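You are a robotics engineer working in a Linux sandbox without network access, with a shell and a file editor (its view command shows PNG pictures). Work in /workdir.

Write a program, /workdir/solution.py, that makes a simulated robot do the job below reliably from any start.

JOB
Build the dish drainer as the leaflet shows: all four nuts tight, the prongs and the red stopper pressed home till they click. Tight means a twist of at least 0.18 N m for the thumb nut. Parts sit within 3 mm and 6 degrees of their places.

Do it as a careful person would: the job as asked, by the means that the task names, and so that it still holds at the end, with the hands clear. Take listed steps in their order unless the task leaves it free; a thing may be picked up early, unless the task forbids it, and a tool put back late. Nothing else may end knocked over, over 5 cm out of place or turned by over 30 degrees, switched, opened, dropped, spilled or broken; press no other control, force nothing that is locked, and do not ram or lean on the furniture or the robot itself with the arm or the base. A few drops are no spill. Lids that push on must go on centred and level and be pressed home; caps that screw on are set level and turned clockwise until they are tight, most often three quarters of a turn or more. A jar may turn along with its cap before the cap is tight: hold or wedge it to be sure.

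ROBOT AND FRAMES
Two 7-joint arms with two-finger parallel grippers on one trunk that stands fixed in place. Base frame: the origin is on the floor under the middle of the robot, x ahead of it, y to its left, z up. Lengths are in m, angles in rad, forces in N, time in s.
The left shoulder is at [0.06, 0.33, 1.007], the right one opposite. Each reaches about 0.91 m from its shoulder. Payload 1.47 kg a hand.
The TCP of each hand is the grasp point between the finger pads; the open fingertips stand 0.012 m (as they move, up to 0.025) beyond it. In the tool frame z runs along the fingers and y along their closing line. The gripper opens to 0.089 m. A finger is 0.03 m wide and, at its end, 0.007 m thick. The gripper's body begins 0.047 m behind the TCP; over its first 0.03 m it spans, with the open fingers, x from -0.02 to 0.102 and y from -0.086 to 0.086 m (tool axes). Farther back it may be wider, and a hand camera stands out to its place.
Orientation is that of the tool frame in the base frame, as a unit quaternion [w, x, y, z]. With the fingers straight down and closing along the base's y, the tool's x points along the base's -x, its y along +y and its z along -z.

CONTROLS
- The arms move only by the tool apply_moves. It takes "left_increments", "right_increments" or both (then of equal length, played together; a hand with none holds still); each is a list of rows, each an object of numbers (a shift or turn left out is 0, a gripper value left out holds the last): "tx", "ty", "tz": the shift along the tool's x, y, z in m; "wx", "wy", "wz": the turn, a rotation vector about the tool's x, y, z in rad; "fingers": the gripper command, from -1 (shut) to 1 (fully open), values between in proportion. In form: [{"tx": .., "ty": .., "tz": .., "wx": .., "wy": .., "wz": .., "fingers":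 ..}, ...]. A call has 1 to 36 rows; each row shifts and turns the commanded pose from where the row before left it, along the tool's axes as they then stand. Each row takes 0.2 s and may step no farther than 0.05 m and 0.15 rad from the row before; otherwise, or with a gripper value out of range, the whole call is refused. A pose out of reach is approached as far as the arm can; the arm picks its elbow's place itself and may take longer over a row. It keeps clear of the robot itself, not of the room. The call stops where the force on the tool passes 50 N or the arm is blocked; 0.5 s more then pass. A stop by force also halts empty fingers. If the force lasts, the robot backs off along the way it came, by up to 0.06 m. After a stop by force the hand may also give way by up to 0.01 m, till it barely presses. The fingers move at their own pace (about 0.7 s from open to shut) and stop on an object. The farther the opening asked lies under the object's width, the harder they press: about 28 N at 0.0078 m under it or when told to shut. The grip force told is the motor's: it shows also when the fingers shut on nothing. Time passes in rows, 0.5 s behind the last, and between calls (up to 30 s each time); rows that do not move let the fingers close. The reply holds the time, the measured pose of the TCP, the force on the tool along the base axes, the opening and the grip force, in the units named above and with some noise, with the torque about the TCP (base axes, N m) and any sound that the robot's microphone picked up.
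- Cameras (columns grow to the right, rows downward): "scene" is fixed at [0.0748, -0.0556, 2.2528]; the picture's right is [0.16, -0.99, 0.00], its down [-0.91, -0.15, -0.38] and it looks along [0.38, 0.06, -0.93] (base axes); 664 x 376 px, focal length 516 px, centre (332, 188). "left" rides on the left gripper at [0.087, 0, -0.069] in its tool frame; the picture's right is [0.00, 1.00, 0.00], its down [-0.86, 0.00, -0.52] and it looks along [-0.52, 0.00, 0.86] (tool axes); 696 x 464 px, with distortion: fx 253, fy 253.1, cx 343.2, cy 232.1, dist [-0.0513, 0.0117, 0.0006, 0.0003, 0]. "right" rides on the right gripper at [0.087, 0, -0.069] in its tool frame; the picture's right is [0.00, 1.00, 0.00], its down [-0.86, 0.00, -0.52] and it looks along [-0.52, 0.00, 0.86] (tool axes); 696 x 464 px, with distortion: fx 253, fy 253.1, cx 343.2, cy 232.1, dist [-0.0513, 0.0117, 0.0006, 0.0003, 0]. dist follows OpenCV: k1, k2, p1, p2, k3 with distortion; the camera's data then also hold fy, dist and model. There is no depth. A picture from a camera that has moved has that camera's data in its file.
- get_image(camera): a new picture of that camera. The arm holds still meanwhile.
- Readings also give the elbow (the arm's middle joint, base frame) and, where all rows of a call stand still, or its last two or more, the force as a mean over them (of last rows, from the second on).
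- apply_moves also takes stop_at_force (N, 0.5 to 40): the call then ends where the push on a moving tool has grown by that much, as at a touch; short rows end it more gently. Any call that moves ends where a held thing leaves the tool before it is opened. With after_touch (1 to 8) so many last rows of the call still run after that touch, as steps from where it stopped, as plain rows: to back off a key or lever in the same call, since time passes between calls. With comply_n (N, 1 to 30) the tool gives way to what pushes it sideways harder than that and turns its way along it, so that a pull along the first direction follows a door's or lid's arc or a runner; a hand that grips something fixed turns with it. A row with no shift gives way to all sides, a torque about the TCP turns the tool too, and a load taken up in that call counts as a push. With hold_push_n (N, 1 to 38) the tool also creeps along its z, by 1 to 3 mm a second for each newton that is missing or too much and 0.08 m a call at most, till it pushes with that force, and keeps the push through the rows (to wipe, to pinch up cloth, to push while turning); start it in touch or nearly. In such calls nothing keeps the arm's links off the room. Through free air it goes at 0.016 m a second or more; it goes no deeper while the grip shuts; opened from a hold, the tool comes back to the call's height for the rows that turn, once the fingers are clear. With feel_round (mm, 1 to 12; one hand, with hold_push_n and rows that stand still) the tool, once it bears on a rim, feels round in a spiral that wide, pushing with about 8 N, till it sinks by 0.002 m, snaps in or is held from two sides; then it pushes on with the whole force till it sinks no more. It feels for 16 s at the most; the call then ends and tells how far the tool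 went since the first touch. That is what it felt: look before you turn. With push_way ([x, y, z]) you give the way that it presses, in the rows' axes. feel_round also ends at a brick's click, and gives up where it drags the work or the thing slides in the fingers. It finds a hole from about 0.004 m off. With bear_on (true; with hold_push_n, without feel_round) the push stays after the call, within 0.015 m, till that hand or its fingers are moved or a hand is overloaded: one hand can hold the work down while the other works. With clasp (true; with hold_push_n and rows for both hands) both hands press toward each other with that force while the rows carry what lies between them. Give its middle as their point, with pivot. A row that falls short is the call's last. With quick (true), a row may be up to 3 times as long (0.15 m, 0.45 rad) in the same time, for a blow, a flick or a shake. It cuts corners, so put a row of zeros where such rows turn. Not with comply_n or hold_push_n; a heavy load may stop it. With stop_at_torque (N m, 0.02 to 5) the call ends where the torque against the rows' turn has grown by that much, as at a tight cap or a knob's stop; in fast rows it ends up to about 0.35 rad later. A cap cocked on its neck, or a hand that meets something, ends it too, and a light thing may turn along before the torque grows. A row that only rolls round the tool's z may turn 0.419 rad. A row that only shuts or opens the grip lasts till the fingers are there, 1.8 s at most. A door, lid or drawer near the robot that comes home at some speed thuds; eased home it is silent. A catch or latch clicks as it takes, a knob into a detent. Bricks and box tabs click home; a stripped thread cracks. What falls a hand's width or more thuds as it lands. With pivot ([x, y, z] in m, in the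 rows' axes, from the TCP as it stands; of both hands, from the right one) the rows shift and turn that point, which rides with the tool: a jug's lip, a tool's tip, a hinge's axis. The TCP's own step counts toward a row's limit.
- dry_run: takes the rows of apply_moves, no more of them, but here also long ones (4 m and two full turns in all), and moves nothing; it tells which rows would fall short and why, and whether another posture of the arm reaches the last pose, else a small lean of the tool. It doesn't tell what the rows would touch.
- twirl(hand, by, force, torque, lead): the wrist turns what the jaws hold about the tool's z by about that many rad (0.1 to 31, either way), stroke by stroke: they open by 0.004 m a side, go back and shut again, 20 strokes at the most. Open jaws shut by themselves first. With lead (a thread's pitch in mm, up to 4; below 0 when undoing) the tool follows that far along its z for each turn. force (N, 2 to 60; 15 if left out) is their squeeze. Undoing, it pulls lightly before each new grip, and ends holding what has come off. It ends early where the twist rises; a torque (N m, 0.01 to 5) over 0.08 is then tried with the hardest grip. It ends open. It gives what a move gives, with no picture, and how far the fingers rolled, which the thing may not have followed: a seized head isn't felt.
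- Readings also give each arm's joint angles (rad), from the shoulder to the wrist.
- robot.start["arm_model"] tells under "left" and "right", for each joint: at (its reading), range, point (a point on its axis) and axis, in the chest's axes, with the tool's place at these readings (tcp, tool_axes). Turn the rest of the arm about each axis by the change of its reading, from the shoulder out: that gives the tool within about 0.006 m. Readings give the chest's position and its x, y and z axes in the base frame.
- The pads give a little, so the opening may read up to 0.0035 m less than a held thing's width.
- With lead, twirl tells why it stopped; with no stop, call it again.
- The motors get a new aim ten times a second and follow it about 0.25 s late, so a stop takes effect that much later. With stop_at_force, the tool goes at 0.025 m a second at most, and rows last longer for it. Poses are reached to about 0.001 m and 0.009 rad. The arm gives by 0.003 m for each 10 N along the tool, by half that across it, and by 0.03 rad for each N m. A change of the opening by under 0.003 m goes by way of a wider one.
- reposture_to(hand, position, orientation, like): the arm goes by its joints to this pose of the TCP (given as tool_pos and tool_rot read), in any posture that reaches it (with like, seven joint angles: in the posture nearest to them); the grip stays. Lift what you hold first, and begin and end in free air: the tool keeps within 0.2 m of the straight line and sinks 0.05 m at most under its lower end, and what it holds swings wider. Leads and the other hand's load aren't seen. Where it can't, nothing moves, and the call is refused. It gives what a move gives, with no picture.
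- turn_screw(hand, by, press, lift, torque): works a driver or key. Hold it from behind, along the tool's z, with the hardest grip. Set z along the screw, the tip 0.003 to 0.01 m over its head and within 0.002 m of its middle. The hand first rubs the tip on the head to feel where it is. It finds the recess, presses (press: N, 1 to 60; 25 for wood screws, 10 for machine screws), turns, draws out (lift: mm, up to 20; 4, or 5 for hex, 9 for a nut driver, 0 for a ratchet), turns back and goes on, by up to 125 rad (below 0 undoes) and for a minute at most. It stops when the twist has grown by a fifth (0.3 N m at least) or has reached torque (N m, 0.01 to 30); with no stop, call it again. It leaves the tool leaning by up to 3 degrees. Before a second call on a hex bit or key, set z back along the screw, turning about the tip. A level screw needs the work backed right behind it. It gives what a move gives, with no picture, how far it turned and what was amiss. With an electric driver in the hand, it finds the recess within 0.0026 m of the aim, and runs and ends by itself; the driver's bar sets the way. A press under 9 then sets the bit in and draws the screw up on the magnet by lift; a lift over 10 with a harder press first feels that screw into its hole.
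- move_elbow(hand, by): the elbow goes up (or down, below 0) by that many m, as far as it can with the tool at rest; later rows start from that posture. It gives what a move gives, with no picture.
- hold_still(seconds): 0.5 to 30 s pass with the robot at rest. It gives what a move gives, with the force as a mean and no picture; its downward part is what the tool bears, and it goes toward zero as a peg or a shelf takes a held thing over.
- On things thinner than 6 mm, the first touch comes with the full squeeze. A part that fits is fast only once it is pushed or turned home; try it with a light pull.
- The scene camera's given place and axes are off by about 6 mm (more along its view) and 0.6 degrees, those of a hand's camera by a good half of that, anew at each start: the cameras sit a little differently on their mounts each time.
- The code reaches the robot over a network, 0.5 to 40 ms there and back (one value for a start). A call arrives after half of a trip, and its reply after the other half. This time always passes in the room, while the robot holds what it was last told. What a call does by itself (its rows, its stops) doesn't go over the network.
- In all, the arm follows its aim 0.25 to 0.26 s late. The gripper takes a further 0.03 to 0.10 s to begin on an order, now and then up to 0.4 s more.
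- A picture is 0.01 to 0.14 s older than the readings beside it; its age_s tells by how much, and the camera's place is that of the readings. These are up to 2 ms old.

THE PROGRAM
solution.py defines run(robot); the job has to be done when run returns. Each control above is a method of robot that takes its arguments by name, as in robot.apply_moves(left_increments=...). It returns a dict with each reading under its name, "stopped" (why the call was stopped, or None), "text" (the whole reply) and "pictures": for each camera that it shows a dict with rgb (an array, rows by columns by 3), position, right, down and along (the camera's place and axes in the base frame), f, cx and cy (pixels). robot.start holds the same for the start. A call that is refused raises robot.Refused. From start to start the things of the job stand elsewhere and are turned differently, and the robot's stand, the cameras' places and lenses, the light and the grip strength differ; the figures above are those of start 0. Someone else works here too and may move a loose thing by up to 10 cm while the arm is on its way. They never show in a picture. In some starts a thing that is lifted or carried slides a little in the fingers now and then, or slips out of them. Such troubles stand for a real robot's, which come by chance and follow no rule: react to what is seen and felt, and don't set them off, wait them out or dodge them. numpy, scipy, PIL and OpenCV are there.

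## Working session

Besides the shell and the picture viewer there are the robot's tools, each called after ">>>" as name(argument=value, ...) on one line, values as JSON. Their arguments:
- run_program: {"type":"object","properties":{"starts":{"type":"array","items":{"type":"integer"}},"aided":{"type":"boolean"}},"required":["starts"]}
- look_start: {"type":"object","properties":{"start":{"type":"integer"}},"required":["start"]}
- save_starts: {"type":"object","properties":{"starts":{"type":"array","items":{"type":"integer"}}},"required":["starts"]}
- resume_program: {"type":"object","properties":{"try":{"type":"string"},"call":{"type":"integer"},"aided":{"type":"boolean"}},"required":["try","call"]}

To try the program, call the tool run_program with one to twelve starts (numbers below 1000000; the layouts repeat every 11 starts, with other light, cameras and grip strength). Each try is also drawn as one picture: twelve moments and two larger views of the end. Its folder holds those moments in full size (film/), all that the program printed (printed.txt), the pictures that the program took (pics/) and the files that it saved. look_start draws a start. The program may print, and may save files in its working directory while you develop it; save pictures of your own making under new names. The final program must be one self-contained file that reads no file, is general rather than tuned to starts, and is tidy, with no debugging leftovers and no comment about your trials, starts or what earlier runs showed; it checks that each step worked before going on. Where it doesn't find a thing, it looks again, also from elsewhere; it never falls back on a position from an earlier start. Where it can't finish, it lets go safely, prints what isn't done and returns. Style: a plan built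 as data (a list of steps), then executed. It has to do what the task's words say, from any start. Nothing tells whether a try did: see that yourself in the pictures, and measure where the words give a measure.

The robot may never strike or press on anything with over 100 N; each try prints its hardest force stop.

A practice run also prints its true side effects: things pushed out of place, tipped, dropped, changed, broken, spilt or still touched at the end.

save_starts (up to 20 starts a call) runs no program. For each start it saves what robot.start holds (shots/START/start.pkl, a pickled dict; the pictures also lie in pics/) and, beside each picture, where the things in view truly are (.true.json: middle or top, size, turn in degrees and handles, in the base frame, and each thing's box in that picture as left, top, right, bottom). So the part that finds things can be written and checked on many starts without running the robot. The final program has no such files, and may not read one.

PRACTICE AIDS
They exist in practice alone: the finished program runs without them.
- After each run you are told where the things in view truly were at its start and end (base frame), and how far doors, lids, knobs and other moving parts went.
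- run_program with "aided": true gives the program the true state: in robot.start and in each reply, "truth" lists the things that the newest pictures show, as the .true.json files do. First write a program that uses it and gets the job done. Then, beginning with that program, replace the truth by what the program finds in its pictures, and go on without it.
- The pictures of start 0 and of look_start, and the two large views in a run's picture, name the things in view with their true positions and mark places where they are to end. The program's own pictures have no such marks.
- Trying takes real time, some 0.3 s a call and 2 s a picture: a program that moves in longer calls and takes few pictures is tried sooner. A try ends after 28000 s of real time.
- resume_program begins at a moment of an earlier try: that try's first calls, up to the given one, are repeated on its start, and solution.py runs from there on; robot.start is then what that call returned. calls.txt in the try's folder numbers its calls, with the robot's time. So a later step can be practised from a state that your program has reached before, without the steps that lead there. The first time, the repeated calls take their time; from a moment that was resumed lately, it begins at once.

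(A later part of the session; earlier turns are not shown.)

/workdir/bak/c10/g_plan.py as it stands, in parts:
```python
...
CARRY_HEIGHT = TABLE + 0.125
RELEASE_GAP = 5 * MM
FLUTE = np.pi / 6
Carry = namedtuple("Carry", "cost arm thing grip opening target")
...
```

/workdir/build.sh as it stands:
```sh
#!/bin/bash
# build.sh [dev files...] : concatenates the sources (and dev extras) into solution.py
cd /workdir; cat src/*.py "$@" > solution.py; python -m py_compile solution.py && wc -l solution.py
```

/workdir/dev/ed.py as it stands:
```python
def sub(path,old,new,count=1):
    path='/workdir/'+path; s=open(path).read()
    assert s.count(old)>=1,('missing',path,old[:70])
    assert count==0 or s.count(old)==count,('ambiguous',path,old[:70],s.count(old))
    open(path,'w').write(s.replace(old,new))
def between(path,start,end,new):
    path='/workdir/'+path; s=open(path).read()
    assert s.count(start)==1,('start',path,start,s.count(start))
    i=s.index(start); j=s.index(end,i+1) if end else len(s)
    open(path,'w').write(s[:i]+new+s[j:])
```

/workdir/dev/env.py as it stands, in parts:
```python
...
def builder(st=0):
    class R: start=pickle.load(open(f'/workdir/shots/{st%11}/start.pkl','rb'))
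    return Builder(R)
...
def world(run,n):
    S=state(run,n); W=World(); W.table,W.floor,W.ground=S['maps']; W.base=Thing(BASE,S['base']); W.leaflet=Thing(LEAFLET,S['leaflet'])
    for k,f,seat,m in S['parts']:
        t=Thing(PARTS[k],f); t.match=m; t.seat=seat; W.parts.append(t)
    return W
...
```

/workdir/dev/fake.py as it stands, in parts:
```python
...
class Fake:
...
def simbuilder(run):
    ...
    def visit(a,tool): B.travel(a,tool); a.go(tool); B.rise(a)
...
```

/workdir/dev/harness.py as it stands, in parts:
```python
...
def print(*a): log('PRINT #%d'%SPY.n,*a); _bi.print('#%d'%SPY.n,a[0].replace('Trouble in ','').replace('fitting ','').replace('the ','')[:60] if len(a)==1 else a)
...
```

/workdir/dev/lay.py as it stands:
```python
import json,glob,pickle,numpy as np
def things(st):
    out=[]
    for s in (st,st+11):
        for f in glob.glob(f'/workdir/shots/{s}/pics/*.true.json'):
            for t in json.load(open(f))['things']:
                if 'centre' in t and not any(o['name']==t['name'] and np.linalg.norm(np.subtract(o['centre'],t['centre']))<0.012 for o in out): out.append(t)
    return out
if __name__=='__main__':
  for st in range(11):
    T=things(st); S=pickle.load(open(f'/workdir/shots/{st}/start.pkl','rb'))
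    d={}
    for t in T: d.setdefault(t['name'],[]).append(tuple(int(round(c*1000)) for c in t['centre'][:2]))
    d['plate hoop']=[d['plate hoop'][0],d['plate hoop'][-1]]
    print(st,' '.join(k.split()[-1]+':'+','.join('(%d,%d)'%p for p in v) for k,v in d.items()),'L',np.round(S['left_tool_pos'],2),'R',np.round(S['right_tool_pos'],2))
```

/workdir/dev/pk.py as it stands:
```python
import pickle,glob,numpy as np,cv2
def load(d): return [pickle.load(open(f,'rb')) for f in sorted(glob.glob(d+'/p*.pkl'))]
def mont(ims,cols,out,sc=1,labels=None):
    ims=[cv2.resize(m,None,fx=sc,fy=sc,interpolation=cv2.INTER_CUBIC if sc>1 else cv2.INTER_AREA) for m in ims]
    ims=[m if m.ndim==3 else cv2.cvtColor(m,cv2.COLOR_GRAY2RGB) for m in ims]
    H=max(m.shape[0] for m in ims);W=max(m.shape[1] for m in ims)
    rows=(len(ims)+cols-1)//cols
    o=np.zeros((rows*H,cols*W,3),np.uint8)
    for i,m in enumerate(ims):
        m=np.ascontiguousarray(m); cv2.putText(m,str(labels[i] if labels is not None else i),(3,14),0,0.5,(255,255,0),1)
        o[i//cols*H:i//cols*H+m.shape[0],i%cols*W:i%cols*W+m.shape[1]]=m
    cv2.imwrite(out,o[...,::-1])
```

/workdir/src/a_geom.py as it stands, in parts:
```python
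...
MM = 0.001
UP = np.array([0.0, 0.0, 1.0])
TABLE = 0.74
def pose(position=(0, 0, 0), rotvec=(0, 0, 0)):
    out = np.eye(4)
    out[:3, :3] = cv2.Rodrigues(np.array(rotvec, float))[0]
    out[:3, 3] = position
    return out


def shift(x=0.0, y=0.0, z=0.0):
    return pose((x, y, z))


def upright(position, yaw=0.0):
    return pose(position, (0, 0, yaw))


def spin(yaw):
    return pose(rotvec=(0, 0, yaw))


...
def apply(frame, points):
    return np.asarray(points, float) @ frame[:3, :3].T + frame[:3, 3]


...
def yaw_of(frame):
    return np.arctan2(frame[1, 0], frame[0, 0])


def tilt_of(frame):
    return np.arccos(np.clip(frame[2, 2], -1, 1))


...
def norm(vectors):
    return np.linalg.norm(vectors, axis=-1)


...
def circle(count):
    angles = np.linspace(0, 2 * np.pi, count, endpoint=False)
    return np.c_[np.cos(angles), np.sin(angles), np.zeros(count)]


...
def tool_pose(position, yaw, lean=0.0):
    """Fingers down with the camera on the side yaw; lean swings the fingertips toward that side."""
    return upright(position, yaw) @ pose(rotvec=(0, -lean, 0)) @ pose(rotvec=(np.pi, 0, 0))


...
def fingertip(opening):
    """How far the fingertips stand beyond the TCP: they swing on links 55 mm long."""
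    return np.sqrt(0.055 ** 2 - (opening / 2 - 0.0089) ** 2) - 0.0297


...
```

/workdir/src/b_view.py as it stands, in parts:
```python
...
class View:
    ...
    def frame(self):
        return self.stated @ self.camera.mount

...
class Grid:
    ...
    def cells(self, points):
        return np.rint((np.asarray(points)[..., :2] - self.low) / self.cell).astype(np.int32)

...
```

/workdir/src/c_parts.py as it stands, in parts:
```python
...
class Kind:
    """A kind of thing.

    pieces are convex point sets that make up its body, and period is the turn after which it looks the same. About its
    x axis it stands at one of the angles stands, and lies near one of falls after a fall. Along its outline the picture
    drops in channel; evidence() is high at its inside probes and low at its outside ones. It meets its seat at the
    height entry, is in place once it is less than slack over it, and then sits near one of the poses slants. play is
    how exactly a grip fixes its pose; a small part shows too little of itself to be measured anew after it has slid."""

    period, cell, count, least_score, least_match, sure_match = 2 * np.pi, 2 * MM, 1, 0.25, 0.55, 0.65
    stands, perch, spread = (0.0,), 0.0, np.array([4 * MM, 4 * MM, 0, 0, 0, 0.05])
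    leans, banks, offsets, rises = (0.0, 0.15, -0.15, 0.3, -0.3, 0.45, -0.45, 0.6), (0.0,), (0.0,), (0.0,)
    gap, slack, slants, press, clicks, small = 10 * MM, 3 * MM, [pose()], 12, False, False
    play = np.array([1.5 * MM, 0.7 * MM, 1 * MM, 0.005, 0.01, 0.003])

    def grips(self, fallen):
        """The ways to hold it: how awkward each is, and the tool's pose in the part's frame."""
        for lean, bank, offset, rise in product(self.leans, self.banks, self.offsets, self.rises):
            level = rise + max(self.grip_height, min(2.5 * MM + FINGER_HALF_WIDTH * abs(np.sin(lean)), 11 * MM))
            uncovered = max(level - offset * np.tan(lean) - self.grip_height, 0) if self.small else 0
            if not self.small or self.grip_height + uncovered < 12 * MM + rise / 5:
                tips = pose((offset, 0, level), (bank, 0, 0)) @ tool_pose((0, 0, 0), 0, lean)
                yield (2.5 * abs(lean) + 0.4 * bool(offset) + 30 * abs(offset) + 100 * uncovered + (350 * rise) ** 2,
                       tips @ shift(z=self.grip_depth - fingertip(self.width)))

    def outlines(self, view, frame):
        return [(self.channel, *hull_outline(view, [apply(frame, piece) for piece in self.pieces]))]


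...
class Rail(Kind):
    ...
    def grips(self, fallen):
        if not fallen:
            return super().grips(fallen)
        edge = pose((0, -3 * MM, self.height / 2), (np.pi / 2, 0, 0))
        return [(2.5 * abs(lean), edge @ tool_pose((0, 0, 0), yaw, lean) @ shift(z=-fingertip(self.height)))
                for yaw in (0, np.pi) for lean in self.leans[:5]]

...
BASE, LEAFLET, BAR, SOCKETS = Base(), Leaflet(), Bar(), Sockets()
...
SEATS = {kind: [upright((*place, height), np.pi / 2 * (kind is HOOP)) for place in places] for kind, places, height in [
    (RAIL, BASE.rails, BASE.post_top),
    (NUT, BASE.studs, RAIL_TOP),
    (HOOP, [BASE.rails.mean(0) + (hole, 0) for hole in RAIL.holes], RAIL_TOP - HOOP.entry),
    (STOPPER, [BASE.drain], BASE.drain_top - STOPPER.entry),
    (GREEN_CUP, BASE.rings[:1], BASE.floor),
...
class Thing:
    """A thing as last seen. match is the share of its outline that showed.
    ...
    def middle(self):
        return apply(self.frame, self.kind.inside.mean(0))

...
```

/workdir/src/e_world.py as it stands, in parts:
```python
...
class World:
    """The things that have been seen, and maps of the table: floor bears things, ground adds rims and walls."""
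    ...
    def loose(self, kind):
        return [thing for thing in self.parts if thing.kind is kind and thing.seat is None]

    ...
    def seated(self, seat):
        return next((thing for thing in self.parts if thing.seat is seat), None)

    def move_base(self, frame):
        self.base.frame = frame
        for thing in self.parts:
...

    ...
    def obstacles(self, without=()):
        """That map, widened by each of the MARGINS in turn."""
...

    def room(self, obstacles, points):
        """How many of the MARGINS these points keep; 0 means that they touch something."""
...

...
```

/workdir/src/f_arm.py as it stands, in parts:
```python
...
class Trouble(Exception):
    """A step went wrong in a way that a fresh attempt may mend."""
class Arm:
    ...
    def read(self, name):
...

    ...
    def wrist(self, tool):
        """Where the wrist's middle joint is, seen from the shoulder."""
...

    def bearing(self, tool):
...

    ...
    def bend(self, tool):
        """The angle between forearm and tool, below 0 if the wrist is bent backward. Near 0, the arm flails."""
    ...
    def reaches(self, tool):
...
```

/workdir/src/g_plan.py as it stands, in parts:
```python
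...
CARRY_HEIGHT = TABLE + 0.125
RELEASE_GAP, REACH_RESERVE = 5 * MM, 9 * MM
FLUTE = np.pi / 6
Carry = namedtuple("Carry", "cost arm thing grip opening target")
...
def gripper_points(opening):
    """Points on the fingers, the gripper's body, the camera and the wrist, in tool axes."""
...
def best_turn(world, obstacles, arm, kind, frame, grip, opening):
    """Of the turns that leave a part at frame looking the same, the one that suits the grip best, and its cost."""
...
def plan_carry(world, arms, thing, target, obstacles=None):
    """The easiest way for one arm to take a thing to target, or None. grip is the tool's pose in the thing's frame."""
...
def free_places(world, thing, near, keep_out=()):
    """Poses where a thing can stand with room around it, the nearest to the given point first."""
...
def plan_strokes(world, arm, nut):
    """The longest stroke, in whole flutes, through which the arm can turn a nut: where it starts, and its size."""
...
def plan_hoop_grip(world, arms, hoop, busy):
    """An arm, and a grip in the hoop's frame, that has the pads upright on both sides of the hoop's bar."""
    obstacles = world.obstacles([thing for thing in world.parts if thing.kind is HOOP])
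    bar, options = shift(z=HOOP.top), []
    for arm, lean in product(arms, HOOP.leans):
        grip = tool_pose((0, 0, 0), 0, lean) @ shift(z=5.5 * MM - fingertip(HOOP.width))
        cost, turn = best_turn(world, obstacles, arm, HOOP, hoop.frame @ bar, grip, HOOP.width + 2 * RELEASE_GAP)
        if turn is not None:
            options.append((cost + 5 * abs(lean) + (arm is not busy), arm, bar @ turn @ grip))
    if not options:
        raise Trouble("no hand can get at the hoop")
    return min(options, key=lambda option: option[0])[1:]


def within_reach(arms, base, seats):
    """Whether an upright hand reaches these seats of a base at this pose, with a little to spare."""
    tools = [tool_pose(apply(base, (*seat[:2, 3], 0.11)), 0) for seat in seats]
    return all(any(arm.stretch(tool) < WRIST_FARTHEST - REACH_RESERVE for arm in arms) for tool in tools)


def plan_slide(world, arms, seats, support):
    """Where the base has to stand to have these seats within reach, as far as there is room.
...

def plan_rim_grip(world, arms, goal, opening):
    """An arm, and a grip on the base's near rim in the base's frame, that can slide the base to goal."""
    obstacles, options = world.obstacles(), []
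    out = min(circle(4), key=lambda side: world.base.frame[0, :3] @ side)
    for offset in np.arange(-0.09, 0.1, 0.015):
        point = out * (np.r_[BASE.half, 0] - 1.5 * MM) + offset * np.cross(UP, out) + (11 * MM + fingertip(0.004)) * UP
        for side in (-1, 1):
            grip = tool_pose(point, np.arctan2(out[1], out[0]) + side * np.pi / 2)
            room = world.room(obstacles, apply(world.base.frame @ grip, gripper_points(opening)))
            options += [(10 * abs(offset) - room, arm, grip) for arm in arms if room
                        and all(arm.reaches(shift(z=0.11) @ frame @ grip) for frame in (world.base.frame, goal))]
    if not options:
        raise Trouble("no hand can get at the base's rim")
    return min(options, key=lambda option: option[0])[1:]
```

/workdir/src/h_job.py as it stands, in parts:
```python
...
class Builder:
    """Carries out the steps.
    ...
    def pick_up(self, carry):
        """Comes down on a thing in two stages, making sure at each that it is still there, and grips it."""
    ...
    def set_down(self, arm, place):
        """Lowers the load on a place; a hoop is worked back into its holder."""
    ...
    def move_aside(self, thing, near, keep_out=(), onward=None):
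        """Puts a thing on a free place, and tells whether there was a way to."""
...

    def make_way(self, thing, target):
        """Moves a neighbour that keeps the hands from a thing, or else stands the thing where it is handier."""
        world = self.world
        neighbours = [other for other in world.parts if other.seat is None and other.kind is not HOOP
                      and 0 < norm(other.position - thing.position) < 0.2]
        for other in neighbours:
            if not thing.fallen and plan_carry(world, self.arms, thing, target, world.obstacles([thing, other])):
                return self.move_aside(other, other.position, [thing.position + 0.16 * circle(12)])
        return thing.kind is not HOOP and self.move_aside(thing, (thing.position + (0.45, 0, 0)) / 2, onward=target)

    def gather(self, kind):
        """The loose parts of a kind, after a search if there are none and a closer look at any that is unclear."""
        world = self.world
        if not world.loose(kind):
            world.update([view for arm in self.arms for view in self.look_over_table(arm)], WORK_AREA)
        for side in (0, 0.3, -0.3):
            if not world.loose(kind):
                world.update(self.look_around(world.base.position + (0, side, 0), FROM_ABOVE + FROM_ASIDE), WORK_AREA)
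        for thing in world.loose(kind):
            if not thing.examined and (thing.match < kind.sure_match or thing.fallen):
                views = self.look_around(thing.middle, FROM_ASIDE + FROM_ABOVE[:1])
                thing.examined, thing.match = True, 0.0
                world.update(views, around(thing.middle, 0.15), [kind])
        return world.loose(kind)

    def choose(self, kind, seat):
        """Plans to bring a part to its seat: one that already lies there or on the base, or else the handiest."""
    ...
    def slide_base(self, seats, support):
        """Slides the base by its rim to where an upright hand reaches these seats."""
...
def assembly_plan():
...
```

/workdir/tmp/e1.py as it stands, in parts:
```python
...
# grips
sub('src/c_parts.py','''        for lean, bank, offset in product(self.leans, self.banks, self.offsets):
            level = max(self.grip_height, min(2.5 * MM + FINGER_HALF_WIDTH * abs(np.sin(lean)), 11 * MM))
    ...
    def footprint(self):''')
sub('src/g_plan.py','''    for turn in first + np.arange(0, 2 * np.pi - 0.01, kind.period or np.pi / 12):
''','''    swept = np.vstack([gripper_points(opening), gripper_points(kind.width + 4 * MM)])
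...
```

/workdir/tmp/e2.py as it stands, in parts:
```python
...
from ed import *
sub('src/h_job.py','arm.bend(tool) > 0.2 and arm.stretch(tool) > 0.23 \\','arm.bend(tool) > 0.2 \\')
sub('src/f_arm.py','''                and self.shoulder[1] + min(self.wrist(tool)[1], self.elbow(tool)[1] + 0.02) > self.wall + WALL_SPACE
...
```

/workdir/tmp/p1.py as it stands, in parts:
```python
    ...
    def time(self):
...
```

```bash
cd /workdir; printf '\n\n' >> src/e_world.py; nproc; cd dev; cat > t30.py <<'E'
import fake
from fake import *
_w=fake.world
def varied(edge,dy,flip):
    def f(run,n):
        W=_w(run,n); e=.002*W.table[W.grid.cells(W.base.position)[1]].argmax(); nx,ny=int(round((edge-e)/.002)),int(round(dy/.002))
        for k in('table','floor','ground'): setattr(W,k,cv2.warpAffine(getattr(W,k),np.float32([[1,0,nx],[0,1,ny]]),getattr(W,k).shape[::-1],flags=cv2.INTER_NEAREST,borderMode=cv2.BORDER_REPLICATE))
        for t in W.things: t.frame=shift(nx*.002,ny*.002)@t.frame
        if flip: W.base.frame=W.base.frame@spin(np.pi)
        return W
    return f
for spec in sys.argv[1:]:
    st,edge,dy,flip=spec.split(','); fake.world=varied(float(edge),float(dy),int(flip))
    t0=time.time(); R,B=simbuilder('018_start'+st); W=B.world
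    class Stop(Exception): pass
    def cb(v): raise Stop
    B.check_base=cb
    for s in assembly_plan()[1:-2]:
      try:
        if s.action is Builder.slide_base:
            goal=plan_slide(W,B.arms,*s.arguments)
            try: B.slide_base(*s.arguments)
            except Stop: B.out.append('DRAG%d'%round((goal-W.base.frame)[0,3]*1000)); W.move_base(goal)
        elif s.action is Builder.fit_part:
            c=B.choose(*s.arguments); B.pick_up(c); B.set_down(c.arm,c.target,False); c.thing.seat=s.arguments[1]
        elif s.action is Builder.tighten:
            nut=W.seated(*s.arguments); a=max(B.arms,key=lambda arm: plan_strokes(W, arm, nut)[1] + 0.6 * (arm is B.busy)); p,r=plan_strokes(W,a,nut); B.out[-1]+='t%d'%round(r/FLUTE); nut.tight=True
            if r: B.visit(a,p)
            else: B.out.append('FAIL strokes')
        else:
            h=W.seated(*s.arguments); a,g=plan_hoop_grip(W,B.arms,h,B.busy); B.visit(a,h.frame@g); B.out[-1]+=a.side[0]+('%.0f'%(10*g[2,0]) if abs(g[2,0])>.01 else '')
      except (Trouble,AttributeError) as e:
        B.out.append('FAIL '+str(e)[:40]+(str([((t.middle[:2]*1000).astype(int).tolist(),round(float(min(norm(t.middle-a.shoulder) for a in B.arms)),3)) for t in W.loose(s.arguments[0])]) if s.action is Builder.fit_part else ''))
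    print(spec,*B.out,"%ds"%(time.time()-t0),flush=True)
E
(for s in 176,0.402,0,0 176,0.45,0,0 176,0.45,0,1 179,0.45,0,0 179,0.45,0,1 179,0.45,-0.02,1 176,0.2,0,0 179,0.2,0,0 177,0.45,0,1 185,0.45,0,1 183,0.2,0,1 179,0.2,0,1; do echo $s; done) | OMP_NUM_THREADS=1 timeout 570 xargs -P 4 -n 1 python t30.py
```

```text
2
176,0.402,0,0 DRAG-55 rL1/2 rL1 nR0t9 nL0t9 nR1/2t9 nL3/6t9 DRAG50 hR0 hR1 hR1 hR1 hR1 hR1 sR0 gR0 pR0 pL0 pL0 pL0/1llllrr 18s
176,0.45,0,0 DRAG-100 rL1/2 rL1 nR0t9 nL0t9 nR1/2t9 FAIL no hand can bring a nut to its place[([932, 333], 0.91)] FAIL 'NoneType' object has no attribute 'posi DRAG60 hR1 hR2 hR2 hR2 hR2 hR2 sR0 gR0 pR0/2 pL0 pL0 pL1/3lllrrr 30s
179,0.45,0,0 DRAG-25 rL1 rL1 nL1t9 nL1t9 nL2t9 nL3/4t9 DRAG25 hR1/1 hR3 hR4/1 hR4/1 hR4/1 hR4/1 sR3/3 gR2/6 pR2/4 pL1/4 pL0/2 FAIL no hand can bring a prong to its place[([923, 278], 0.892)]llllll 31s
176,0.45,0,1 rL1 rL1 nL0t9 nL1/2t9 nL0t9 FAIL no hand can bring a nut to its place[([932, 333], 0.91)] FAIL 'NoneType' object has no attribute 'posi hR1 hR2 hR4/1 hR4/1 hR4/1 hR4 sR3/3 gR2/6 pR2/4 pL1/4 pL1/2 pL0llllll 33s
179,0.45,0,1 DRAG-80 rL1/2 rL1 nL2/3t9 nL1t9 nL1/1t9 nL3/4t9 DRAG45 hR1/3 hR3 hR3 hR2 hR2 hR2 sR0 gR0 pR0/2 pL0 pL1/3 FAIL no hand can bring a prong to its place[([923, 278], 0.892)]lllll1l3 25s
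176,0.2,0,0 rL1 rL1 nL0t9 nL1/-2t9 nL0t9 nL1/-2t9 hR0 hR1 hR1 hR1 hR1 hR1 sR6/-4 gR0/-2 pR0 pL0 pL0 pL2/-4llllll 15s
179,0.2,0,0 rL1 rL1 nL1/-1t0 FAIL strokes nL2t9 nL2/-3t0 FAIL strokes nL2t9 hR0 hR1 hR1 hR1 hR1 hR1 sR2/-2 gR0 pR0/2 pL0 pL0 pL1/3llllll 20s
179,0.45,-0.02,1 DRAG-90 rL1/2 rL1 nL2/3t9 nL1t9 nL1/1t9 nL3/4t9 DRAG55 hR1/1 hR3 hR3 hR2 hR2 hR2 sR0 gR0 pR0/2 pL0 pL1/3 FAIL no hand can bring a prong to its place[([923, 258], 0.893)]llllrr1 26s
185,0.45,0,1 gR0 >55,-27 nR0 >49,12 nL0 >49,6 DRAG-25 rL1 rL2/1 nR1t9 nL0t9 nR1t9 nL0t9 hR1/1 hR4/1 hR4 hR4 hR4 hR3/1 sR11/6 gR1/3 pL2/4 pL1/3 pL1/4 pL2/4llllll1 23s
179,0.2,0,1 rL1 rL1 nL1t9 nL2/-3t9 nL2/-3t9 nL2t9 hR0 hR1 hR1 hR1 hR1 hR1 sR3/-3 gR0 pR0/2 pL0 pL0 pL0llllll 19s
183,0.2,0,1 rL1 rL1 nL0t9 nL0t9 nL0t9 nL2/-4t9 hR0 hR1 hR1 hR1 hR1 hR1 FAIL no hand can bring a stopper to its place[([221, -235], 0.319)] gR0/-2 pR1/-2 pL0 pL0/-2 pL2/-4llllll 25s
177,0.45,0,1 DRAG-40 rL2/2 rR3/3 nL3/-4t9 nL0t9 nL2/4 >65,16 nR2/4t9 nL1/2t9 hR1/1 hR2/1 hR1/1 hR2/1 hR2/1 hR1/1 sR3/3 gR1/4 pR1/3 pR1/3 pL11/6 pL0 >55,18 pR1/3rrrrrr 37s
```

```bash
cd /workdir/dev; python - <<'E'
from ed import *
between('src/g_plan.py','def within_reach(','def plan_rim_grip','''def out_of_reach(arms, base, seats):
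    """How many spots at and just beside these seats no upright hand reaches, on a base at this pose."""
    spots = [apply(base, (*seat[:2, 3], 0.11)) + (x * MM, 0, 0) for seat in seats for x in (-10, -5, 0, 5, 10)]
    return sum(not any(arm.reaches(tool_pose(spot, arm.bearing(tool_pose(spot, 0)))) for arm in arms) for spot in spots)


def plan_slide(world, arms, seats, support):
    """The nearest pose of the base that has these seats within reach, as far as there is room.

    The base overhangs the table no more than that needs, and keeps the share support of its near half on it."""
    rim, heights, options = BASE.edges[0], world.heights([world.base, *world.parts]), []
    for way in (1, -1):
        for distance in np.arange(0, 0.16, 5 * MM):
            frame = shift(x=way * distance) @ world.base.frame
            if distance and world.grid.read(heights, apply(frame, rim)).max() > TABLE + 1 * MM:
                break
            overhangs = [not world.grid.read(world.table, apply(frame, share * rim)).all()
                         for share in np.linspace(support, 1, 25)]
            options.append(((overhangs[0], out_of_reach(arms, frame, seats), sum(overhangs), distance), frame))
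            if not any(options[-1][0][:3]):
                break
    return min(options, key=lambda option: option[0])[1]


''')
sub('src/g_plan.py','RELEASE_GAP, REACH_RESERVE = 5 * MM, 9 * MM\n','RELEASE_GAP = 5 * MM\n')
E
(for s in 179,0.2,0,0 179,0.25,0,0 176,0.2,0,1 183,0.2,0,1 176,0.402,0,0 177,0.45,0,0 178,0.352,0,0 179,0.302,0,0 180,0.448,0,0 181,0.354,0,0 182,0.402,0,0 183,0.206,0,0 184,0.356,0,0 185,0.45,0,0 186,0.402,0,0; do echo $s; done) | OMP_NUM_THREADS=1 timeout 570 xargs -P 2 -n 1 python t30.py
```

```text
179,0.2,0,0 DRAG15 rL1 rL1 nL1t9 nL2t9 nL2/-3t9 nL2t9 hR0 hR1 hR1 hR1 hR1 hR1 sR2/-2 gR0 pR0/2 pL0 pL0 pL1/3llllll 11s
179,0.25,0,0 rL1 rL1 nL1t9 nL1/-3t9 nL2/-3t9 nL2t9 hR0 hR1 hR1 hR1 hR1 hR1 sR1 gR0 pR0/2 pL0 pL0 pL0/2llllll 14s
176,0.2,0,1 FAIL no hand can get at the base's rim rL1 rL1 nL1/-2t0 FAIL strokes nL0t9 nR1/-2t9 nL1/-2t9 hR0 hR1 hR1 hR1 hR1 hR1 sR5/-4 gR0/-2 pR0 pL0 pL0/-2 pL2/-4llllll1 11s
183,0.2,0,1 rL1 rL1 nL0t9 nL0t9 nL0t9 nL2/-4t9 hR0 hR1 hR1 hR1 hR1 hR1 FAIL no hand can bring a stopper to its place[([221, -235], 0.319)] gR0/-2 pR1/-2 pL0 pL0/-2 pL2/-4llllll 17s
176,0.402,0,0 DRAG-55 rL1/2 rL1 nR0t9 nL0t9 nR1/2t9 nL3/6t9 DRAG50 hR0 hR1 hR1 hR1 hR1 hR1 sR0 gR0 pR0 pL0 pL0 pL0/1llllrr 10s
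178,0.352,0,0 rL1 rL1 nL1t9 nL1t9 nL2/3t9 nL2/3t9 hR1 hR1 hR1 hR1 hR1 hR1 sR0 gR0/2 pR2/6 pL0 pL0 pL0llllll 8s
177,0.45,0,0 pR0 >55,-33 DRAG-80 rR3/3 rL0 nL1/2t9 nL3/6t9 nL1t9 nL2/4t9 hR1/1 hR2/1 hR2/1 hR2/1 hR2/1 hR2/1 sR0 gR1/4 pR0 pR0 pL0 pL2/6rrrrrr 9s
180,0.448,0,0 gR0 >55,-31 DRAG-65 rL2/2 rL1 nL0t9 nL1/3t9 nL1t9 nL1t9 hR1/3 hR3 hR2 hR2 hR2 hR2 sR1 gR0/2 pR0 pL0 pL0 pL2/6llllll 9s
179,0.302,0,0 rL1 rL1 nL1t9 nL1t9 nL2t9 nL2t9 hR0 hR1 hR1 hR1 hR1 hR2 sR0 gR0/2 pR0/2 pL0 pL0 pL1/3llllll 9s
181,0.354,0,0 rL1 rL1/2 nL1t9 nL1/2t9 nL1/-1t9 nL1/2t9 hR1/1 hR1 hR1 hR1 hR1 hR1 sR2 gR0/2 pL0 pL0 pL0 pL1/3llllll 11s
182,0.402,0,0 pR0 >51,-33 DRAG-40 rL2/1 rL1 nL0t9 nL2/3t9 nL1t9 nL1t9 hR0 hR1 hR1 hR1 hR1 hR1 sR5/10 >67,-29 sR0 gR0 pR0 pL0 pL0 pL0l1lllll 14s
183,0.206,0,0 rL1 rL1 nL0t9 nL0t9 nL0t9 nL2/-4t9 hR0 hR1 hR1 hR1 hR1 hR1 pR0/-2 >35,-43 sR8/-4 gR0/2 pR0 pL0 pL0/-2 pL2/-4llllll 9s
184,0.356,0,0 rL1 rL1 nL0t9 nL1/2t9 nL0t9 nL2t9 hL1/1 hR2 hR2 hR1 hR1 hR1 sR0 gR0 pR0/2 pL0 pL0 pL0/1llllll 9s
185,0.45,0,0 gR0 >55,-27 nL0 >55,42 nL0 >61,42 DRAG-85 rL1 rL1 nL0t9 nL1/1t9 nL0t9 nL0t9 hR1/3 hR3 hR3 hR2 hR2 hR2 sR2/1 gR0/1 pR0 pL0 pL0 pL0llllll 8s
186,0.402,0,0 DRAG-35 rL1/2 rL9/-2 nL0t9 nL2/3t9 nL2/-3t9 nL2/3t9 hR1/1 hR2/1 hR2 hR1 hR1 hR1 sR5/4 gR0 pR0 pL0 pL0 pL2/6llllll 12s
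```

```bash
cd /workdir/dev; cat > t31.py <<'E'
from env import *
B=builder(0); a=B.arms[0]; W=World(); W.floor[:]=TABLE; W.ground[:]=TABLE; ob=W.obstacles()
for kind in (NUT,STOPPER,PRONG,GREEN_CUP):
    out=[]
    for lean in (0.6,0.75,0.9,1.05,1.2):
        kind.leans=(lean,); best=None
        for x in np.arange(0.97,0.8,-0.004):
            t=Thing(kind,upright((x,.33,TABLE)))
            r=[(e+best_turn(W,ob,a,kind,t.frame,g,kind.width+.02)[0],i,g) for i,(e,g) in enumerate(kind.grips(False))]
            if r and min(r)[0]<np.inf:
                c,_,g=min(r); tool=t.frame@best_turn(W,ob,a,kind,t.frame,g,kind.width+.02)[1]@g
                out.append('%.2f: d%.3f c%.1f bend%.2f wz%.2f'%(lean,norm(t.middle-a.shoulder),c,a.bend(tool),(a.wrist(tool)+a.shoulder)[2])); break
    print(kind.name,*out,sep=' | ')
E
timeout 500 python t31.py; grep -n -A14 "pick_up ('nut', 'left', array(\[88" ../runs/020_start132/log.txt | cut -c1-200 | head -60
```

```text
nut | 0.60: d0.888 c3.4 bend0.46 wz0.93 | 0.75: d0.903 c4.7 bend0.23 wz0.90 | 0.90: d0.911 c9.4 bend0.05 wz0.86 | 1.05: d0.915 c17.7 bend0.26 wz0.85 | 1.20: d0.903 c6.5 bend0.60 wz0.85
stopper | 0.60: d0.888 c3.0 bend0.46 wz0.93 | 0.75: d0.903 c4.3 bend0.23 wz0.90 | 0.90: d0.911 c9.2 bend0.05 wz0.86 | 1.05: d0.915 c17.3 bend0.26 wz0.85 | 1.20: d0.903 c6.5 bend0.60 wz0.85
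prong | 0.60: d0.873 c3.2 bend0.48 wz0.98 | 0.75: d0.900 c3.6 bend0.33 wz0.94 | 0.90: d0.912 c6.8 bend0.11 wz0.91 | 1.05: d0.916 c5.1 bend0.25 wz0.89 | 1.20: d0.904 c4.9 bend0.59 wz0.89
green cup | 0.60: d0.873 c3.3 bend0.49 wz0.98 | 0.75: d0.896 c3.6 bend0.31 wz0.94 | 0.90: d0.908 c6.9 bend0.10 wz0.91 | 1.05: d0.916 c10.2 bend-0.09 wz0.87 | 1.20: d0.904 c5.0 bend0.59 wz0.89
590:> pick_up ('nut', 'left', array([883.1, 333.8, 740. ]), 'cost 3.0 lean 0.60')
591-   #466 l apply 7 t 708.6 [744.4 113.9 894.4] F [-0.4, -0.2, -0.1] Tz 0.01 w 46.2 0.1 j [ 0.4 -0.2  0.1  1.5]   
592-   #467 l apply 7 t 710.5 [807.5 224.  898.6] F [-0.4, 0.3, -0.5] Tz -0.03 w 46.2 0.0 j [ 0.2 -0.1 -0.   0.8]   
593-   #468 l apply 7 t 712.4 [867.3 333.9 892.9] F [-0.5, 0.1, 0.0] Tz 0.02 w 45.6 0.1 j [-0.1  0.1 -0.1  0.1]   
594-   #469 pic left
595-  fit sighted nut m0.89 [ 0.4  0.5  0.   0.   0.  -0.2] [883.5 334.2 740. ]
596-   #470 l apply 11 t 717.1 [867.4 335.5 792.8] F [0.0, 0.3, 0.5] Tz -0.02 w 45.6 0.1 j [-0.   0.1 -0.1  0.1] {'stop_at_force': 8}  
597-   #471 pic left
598-  fit sighted nut m0.67 [-0.   0.1  0.   0.   0.   0.1] [883.5 334.3 740. ]
599-   #472 l apply 1 t 717.9 [869.  334.4 788.6] F [0.4, -0.9, 0.2] Tz 0.0 w 46.0 0.0 j [-0.   0.1 -0.1  0.1]   
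600-   #473 l apply 5 t 719.4 [869.8 334.  770.9] F [0.3, 0.3, 0.0] Tz 0.0 w 45.7 0.1 j [-0.   0.1 -0.1  0.1] {'stop_at_force': 5}  
601-   #474 l apply 1 t 720.5 [869.8 334.1 771.1] F [-0.5, 0.2, -0.5] Tz -0.01 w 26.4 25.8 j [-0.   0.1 -0.1  0.1]   
602-   #475 l apply 11 t 723.2 [868.6 333.9 800.5] F [0.9, 0.2, -0.4] Tz -0.03 w 26.4 26.3 j [-0.   0.1 -0.1  0.1] {'stop_at_force': 3.5}  
603-> insert
604-   #476 l apply 4 t 724.7 [869.7 330.6 896.4] F [-0.3, -0.3, -0.2] Tz -0.02 w 26.4 25.4 j [-0.   0.1 -0.1  0.1]   
```

```bash
cd /workdir/dev; python - <<'E'
from ed import *
sub('src/c_parts.py','0.45, -0.45, 0.6), (0.0,), (0.0,), (0.0,)','0.45, -0.45, 0.6, 0.75), (0.0,), (0.0,), (0.0,)')
between('src/g_plan.py','def plan_rim_grip','    if not options:\n        raise Trouble("no hand can get at the base','''def plan_rim_grip(world, arms, goal, opening):
    """An arm, and a grip on the base's near or else its far rim, in the base's frame, that can slide it to goal."""
    obstacles, options = world.obstacles(), []
    near = min(circle(4), key=lambda side: world.base.frame[0, :3] @ side)
    for (effort, out), offset, side in product([(0, near), (10, -near)], np.arange(-0.09, 0.1, 0.015), (-1, 1)):
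        point = out * (np.r_[BASE.half, 0] - 1.5 * MM) + offset * np.cross(UP, out) + (11 * MM + fingertip(0.004)) * UP
        grip = tool_pose(point, np.arctan2(out[1], out[0]) + side * np.pi / 2)
        room = world.room(obstacles, apply(world.base.frame @ grip, gripper_points(opening)))
        options += [(effort + 10 * abs(offset) - room, arm, grip) for arm in arms if room
                    and all(arm.reaches(shift(z=0.11) @ frame @ grip) for frame in (world.base.frame, goal))]
''')
between('src/h_job.py','    def make_way(self','    def gather(self','''    def make_way(self, thing, target):
        """Moves a neighbour that keeps the hands from a thing, or else stands the thing where it is handier."""
        def distance(other):
            return norm(other.position - thing.position)

        def move_one(others):
            return any(self.move_aside(other, other.position, [thing.position + 0.16 * circle(12)]) for other in others)

        world = self.world
        neighbours = [other for other in sorted(world.parts, key=distance)
                      if other.seat is None and other.kind is not HOOP and 0 < distance(other) < 0.2]
        culprits = (other for other in neighbours if not thing.fallen
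                    and plan_carry(world, self.arms, thing, target, world.obstacles([thing, other])))
        return (move_one(culprits)
                or thing.kind is not HOOP and self.move_aside(thing, (thing.position + (0.45, 0, 0)) / 2, onward=target)
                or move_one(other for other in neighbours if distance(other) < 0.12))

''')
E
(for s in 176,0.2,0,1 183,0.2,0,1 179,0.45,0,0 176,0.402,0,0 177,0.45,0,0 178,0.352,0,0 179,0.302,0,0 180,0.448,0,0 181,0.354,0,0 182,0.402,0,0 183,0.206,0,0 184,0.356,0,0 185,0.45,0,0 186,0.402,0,0; do echo $s; done) | OMP_NUM_THREADS=1 timeout 570 xargs -P 2 -n 1 python t30.py
```

```text
176,0.2,0,1 DRAG25 rL1 rL1 nL0t9 nL0t9 nR1/-2t9 nL1/-2t9 hR0 hR1 hR1 hR1 hR1 hR1 sR5/-4 gR0/-2 pR0 pL0 pL0 pL2/-4llllll 7s
183,0.2,0,1 rL1 rL1 nL0t9 nL0t9 nL0t9 nL2/-4t9 hR0 hR1 hR1 hR1 hR1 hR1 FAIL no hand can bring a stopper to its place[([221, -235], 0.319)] gR0/-2 pR1/-2 pL0 pL0/-2 pL2/-4llllll 15s
179,0.45,0,0 DRAG-25 rL1 rL1 nL1t9 nL1t9 nL2t9 nL3/4t9 DRAG25 hR1/1 hR3 hR4/1 hR4/1 hR4/1 hR4/1 sR3/3 gR2/6 pR2/4 pL1/4 pL0/2 pL3/8llllll 12s
176,0.402,0,0 DRAG-55 rL1/2 rL1 nR0t9 nL0t9 nR1/2t9 nL3/6t9 DRAG50 hR0 hR1 hR1 hR1 hR1 hR1 sR0 gR0 pR0 pL0 pL0 pL0/1llllrr 8s
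177,0.45,0,0 pR0 >55,-33 DRAG-80 rR3/3 rL0 nL1/2t9 nL3/6t9 nL1t9 nL2/4t9 hR1/1 hR2/1 hR2/1 hR2/1 hR2/1 hR2/1 sR0 gR1/4 pR0 pR0 pL0 pL2/6rrrrrr 10s
178,0.352,0,0 rL1 rL1 nL1t9 nL1t9 nL2/3t9 nL2/3t9 hR1 hR1 hR1 hR1 hR1 hR1 sR0 gR0/2 pR2/6 pL0 pL0 pL0llllll 9s
179,0.302,0,0 rL1 rL1 nL1t9 nL1t9 nL2t9 nL2t9 hR0 hR1 hR1 hR1 hR1 hR2 sR0 gR0/2 pR0/2 pL0 pL0 pL1/3llllll 10s
180,0.448,0,0 gR0 >55,-31 DRAG-65 rL2/2 rL1 nL0t9 nL1/3t9 nL1t9 nL1t9 hR1/3 hR3 hR2 hR2 hR2 hR2 sR1 gR0/2 pR0 pL0 pL0 pL2/6llllll 10s
181,0.354,0,0 rL1 rL1/2 nL1t9 nL1/2t9 nL1/-1t9 nL1/2t9 hR1/1 hR1 hR1 hR1 hR1 hR1 sR2 gR0/2 pL0 pL0 pL0 pL1/3llllll 12s
182,0.402,0,0 pR0 >51,-33 DRAG-40 rL2/1 rL1 nL0t9 nL2/3t9 nL1t9 nL1t9 hR0 hR1 hR1 hR1 hR1 hR1 sR5/10 >67,-29 sR0 gR0 pR0 pL0 pL0 pL0l1lllll 11s
183,0.206,0,0 rL1 rL1 nL0t9 nL0t9 nL0t9 nL2/-4t9 hR0 hR1 hR1 hR1 hR1 hR1 pR0/-2 >35,-43 sR8/-4 gR0/2 pR0 pL0 pL0/-2 pL2/-4llllll 10s
184,0.356,0,0 rL1 rL1 nL0t9 nL1/2t9 nL0t9 nL2t9 hL1/1 hR2 hR2 hR1 hR1 hR1 sR0 gR0 pR0/2 pL0 pL0 pL0/1llllll 10s
185,0.45,0,0 gR0 >55,-27 nL0 >55,42 nL0 >61,42 DRAG-85 rL1 rL1 nL0t9 nL1/1t9 nL0t9 nL0t9 hR1/3 hR3 hR3 hR2 hR2 hR2 sR2/1 gR0/1 pR0 pL0 pL0 pL0llllll 11s
186,0.402,0,0 DRAG-35 rL1/2 rL9/-2 nL0t9 nL2/3t9 nL2/-3t9 nL2/3t9 hR1/1 hR2/1 hR2 hR1 hR1 hR1 sR5/4 gR0 pR0 pL0 pL0 pL2/6llllll 15s
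```

```bash
cd /workdir/dev; python - <<'E' > ../tmp/specs.txt
import random
random.seed(1)
walls={176:-.68,177:-.78,178:-.63,179:-.73,180:-.68,181:-.63,182:-.72,183:-.63,184:-.63,185:-.63,186:-.68}
for st,w in walls.items():
    for e in (0.2,0.25,0.3,0.45):
        print('%d,%.2f,%.2f,0'%(st,e,random.choice((-.63,-.68,-.73,-.78))-w))
E
cat ../tmp/specs.txt | OMP_NUM_THREADS=1 timeout 560 xargs -P 2 -n 1 python t30.py > ../tmp/mc.txt 2>&1; wc -l ../tmp/mc.txt; grep -E "FAIL|Error" ../tmp/mc.txt
```

```text
44 ../tmp/mc.txt
176,0.45,0.05,0 DRAG-80 rL1 rL1 nR1/1t9 nL0t9 nL1/1t9 FAIL no hand can bring a nut to its place[([932, 383], 0.911)] FAIL 'NoneType' object has no attribute 'posi DRAG45 hR1/1 hR2 hR2 hR2 hR2 hR2 sR0 gR0 pR0/2 pL0 pL0 pL0/2lllll1l3 17s
178,0.45,0.00,0 sR0 >55,-17 DRAG-25 rL2 rL1 nL1t9 nL2/3t9 nL2/4t9 nL4/6t9 hR1/3 hR4/1 hR3 hR2 hR2 hR2 sR0 gR0/2 FAIL no hand can bring a pink cup to its plac[([951, -268], 0.92)] pL0 pL0 pL0/1llllll 15s
186,0.45,-0.05,0 FAIL a rail is in the base's way nL4/-2 >51,6 FAIL no hand can bring a rail to its place[([631, 248], 0.628), ([462, 257], 0.48)] rL1/2 nL2/3t0 FAIL strokes nR2/3t0 FAIL strokes nL1t9 nL3/3t9 pR0 >55,-29 DRAG-45 hR1/1 hR1/1 hR2/1 hR2/1 hR2 hR3/1 sR11/8 gR0/2 pR0 pL0 pL0 pL3/8rrrr1r1l 30s
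```

```bash
cd /workdir/dev; cat > t32.py <<'E'
from env import *
W=world('018_start186',0)
h=np.clip((W.heights()-TABLE)*5000+40*W.table,0,255).astype(np.uint8)
for t in W.parts: print(t.kind.name,t.position*1000,round(np.degrees(yaw_of(t.frame))),round(np.degrees(tilt_of(t.frame))))
a=cv2.resize(np.ascontiguousarray(h.T[::-1,::-1][100:450,80:820]),None,fx=1.6,fy=1.6)
W=world('018_start183',0)
h=np.clip((W.heights()-TABLE)*5000+40*W.table,0,255).astype(np.uint8)
b=cv2.resize(np.ascontiguousarray(h.T[::-1,::-1][230:530,80:820]),None,fx=1.6,fy=1.6)
cv2.imwrite('../tmp/h.png',np.vstack([a,b]))
E
python t32.py | grep -v hoop
```

```text
rail [583.12 298.14 744.  ] 4 0
rail [414.71 307.77 740.  ] 93 0
green cup [ 538.43 -487.29  740.  ] -1 0
pink cup [442.33 -21.54 740.  ] -2 0
prong [614.17 428.95 744.  ] 0 0
prong [518.22 533.77 740.  ] 0 0
prong [840.73 324.69 740.  ] 1 0
stopper [ 862.49 -239.93  740.  ] 0 0
nut [677.89 426.97 744.  ] 0 0
nut [625.53 511.08 740.  ] 0 0
nut [679.1  375.96 744.  ] 0 0
nut [471.42 244.5  744.  ] 0 0
```

View /workdir/tmp/h.png

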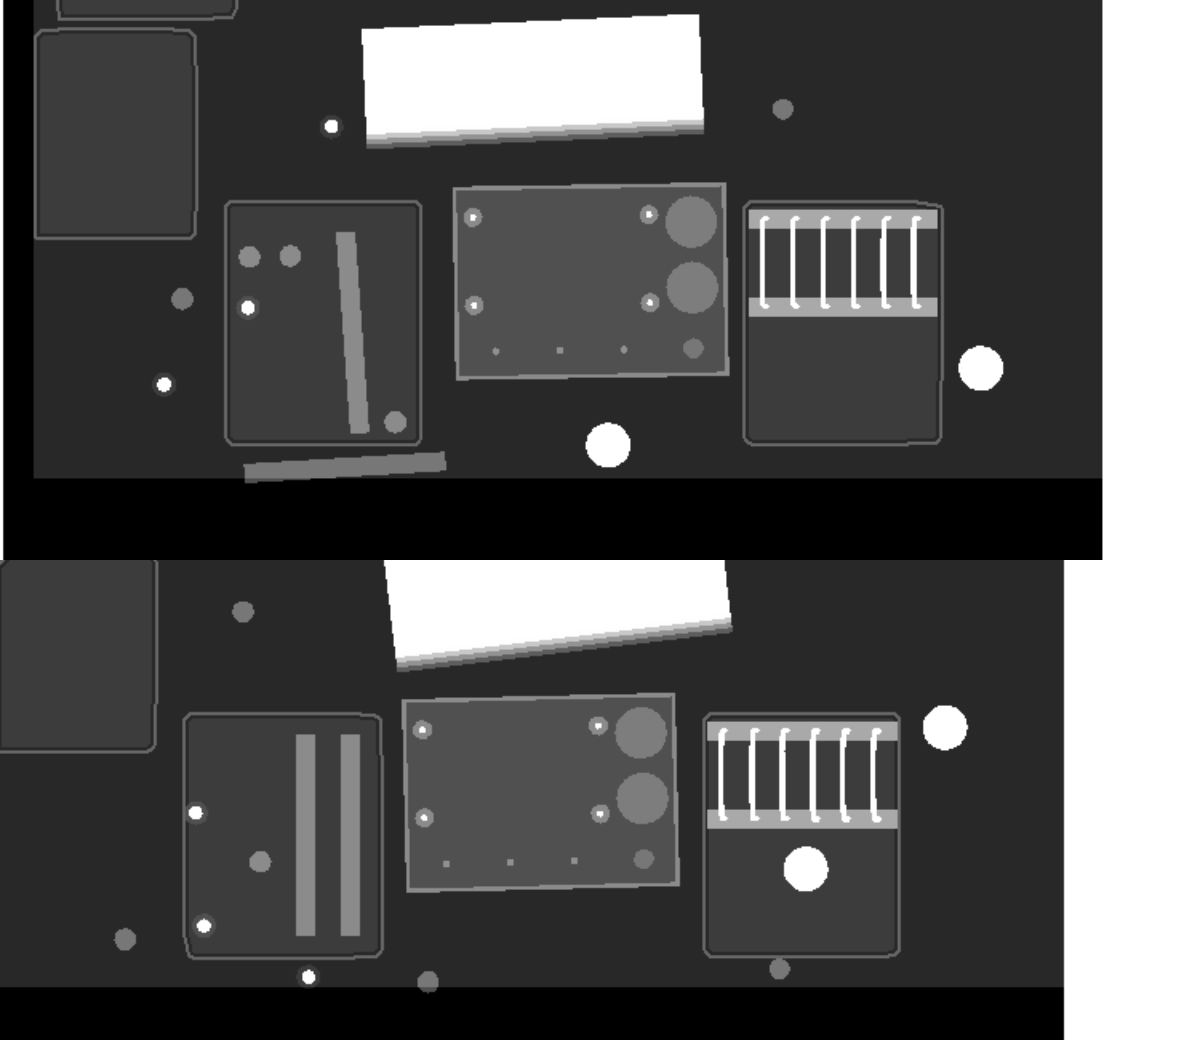

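```bash
cd /workdir/dev; python - <<'E'
from ed import *
between('src/h_job.py','            if max(cv2.pointPolygonTest(goal.footprint','        opening = 22 * MM','''            gap = -max(cv2.pointPolygonTest(goal.footprint, corner.tolist(), True) for corner in thing.footprint)
            if gap < 20 * MM and not self.move_aside(thing, thing.position, [goal.footprint]) and gap < 5 * MM:
                raise Trouble(f"a {thing.kind.name} is in the base's way")
''')
E
cat > t33.py <<'E'
from fake import *
R,B=simbuilder('018_start183'); W=B.world
W.base.frame=W.base.frame@spin(np.pi)
for k in (RAIL,NUT,HOOP):
    for t,s in zip(W.loose(k),SEATS[k]): t.seat=s
W.move_base(W.base.frame); t=W.loose(STOPPER)[0]; ob=W.obstacles([t]); T=W.base.frame@SEATS[STOPPER][0]
print([(p.kind.name,p.position*1000) for p in W.parts if p.seat is None])
for nm,f,op in (('take',t.frame,.034),('leave',T,.034)):
  for a in B.arms:
    r=sorted((round(float(e+best_turn(W,ob,a,STOPPER,f,g,op)[0]),1),round(float(np.arcsin(g[2,0])),2)) for e,g in STOPPER.grips(False)); print(nm,a.side,r[:6])
near=(t.position + (0.45, 0, 0)) / 2
for p in free_places(W,t,near)[:25]:
    c=plan_carry(W,B.arms,t,p,ob); d=plan_carry(W,B.arms,Thing(STOPPER,p),T,ob); print(p[:2,3],c and c.cost,d and d.cost)
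E
timeout 500 python t33.py; python t30.py 186,0.45,-0.05,0
```

```text
[('green cup', array([ 529.59, -442.23,  740.  ])), ('pink cup', array([ 352.62, -268.38,  744.  ])), ('prong', array([281.57, 483.99, 744.  ])), ('prong', array([422.84, 494.36, 744.  ])), ('prong', array([217.73, 353.34, 740.  ])), ('stopper', array([ 227.67, -235.33,  740.  ]))]
take left [(inf, -0.45), (inf, -0.45), (inf, -0.45), (inf, -0.45), (inf, -0.3), (inf, -0.3)]
take right [(inf, -0.45), (inf, -0.45), (inf, -0.45), (inf, -0.45), (inf, -0.3), (inf, -0.3)]
leave left [(0.9, 0.0), (1.5, 0.15), (1.9, 0.0), (2.2, 0.15), (2.5, 0.0), (2.5, 0.0)]
leave right [(1.4, 0.15), (2.0, 0.0), (2.3, 0.15), (2.6, 0.0), (2.6, 0.3), (2.9, -0.15)]
[ 0.29 -0.1 ] None 2.0384596004622697
[ 0.33 -0.2 ] None 1.9048098165665368
[ 0.29 -0.04] None 1.4087763861784512
[ 0.29 -0.24] None 9.940554842374164
[0.29 0.02] None 1.7450622319036564
[ 0.47 -0.2 ] None 1.1922409748006344
[ 0.29 -0.3 ] None 13.637690588502272
[ 0.47 -0.26] None 1.740971330200416
[0.25 0.06] None 0.9507276841964198
[ 0.33 -0.34] None 2.11456431224216
[ 0.47 -0.32] None 1.9010070801211263
[0.27 0.12] None 1.4290498510893077
[ 0.59 -0.14] None 1.6926316101542498
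[ 0.59 -0.2 ] None 1.452670620487628
[ 0.59 -0.26] None 1.4477416210108642
[0.27 0.18] None 2.428241293637452
[ 0.33 -0.44] None 1.8865185818855705
[ 0.59 -0.32] None 1.4456807699948302
[ 0.39 -0.44] None 1.521434687806978
[ 0.65 -0.22] None 1.66034881617892
[ 0.27 -0.44] None 3.0896313271522913
[ 0.45 -0.44] None 1.5025187102919237
[ 0.65 -0.28] None 1.4464929685890389
[ 0.59 -0.38] None 1.7611207448256452
[ 0.65 -0.34] None 1.4456747727195138
186,0.45,-0.05,0 pR0 >55,-29 DRAG-95 rL1/2 rL9/2 nL0t9 nL2/4t9 nL2/-3t9 nL3/2t9 hR1/1 hR1/1 hR2/1 hR2/1 hR2 hR3/1 sR11/8 gR0 pR0 pL0 pL0 pL3/8rrrrrr 25s
```

```bash
cd /workdir/dev; python - <<'E'
from ed import *
sub('src/h_job.py','or move_one(other for other in neighbours if distance(other) < 0.12))','or move_one(neighbours))')
E
python t30.py 183,0.2,0,1
cat > x4.py <<'E'

# ---- experiment: long overhang, steep grips
_oor=out_of_reach
def out_of_reach(arms,base,seats): return _oor(arms,shift(x=0.048)@base,seats)
_pc=plan_carry
def plan_carry(world,arms,thing,target,obstacles=None):
    k=thing.kind
    if isinstance(k,Turned):
        k.leans=(0.75,); c=_pc(world,arms,thing,target,obstacles); del k.leans
        if c and c.cost<7: return c._replace(cost=c.cost-5)
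    return _pc(world,arms,thing,target,obstacles)
E
cd ..; ./build.sh dev/harness.py dev/x4.py
```

```text
183,0.2,0,1 rL1 rL1 nL0t9 nL0t9 nL0t9 nL2/-4t9 hR0 hR1 hR1 hR1 hR1 hR1 pR0/-2 >35,-43 FAIL no hand can bring a stopper to its place[([221, -235], 0.319)] gR0/-2 pR0 pL0 pL0/-2 pL2/-4llllll 35s
2026 solution.py
```

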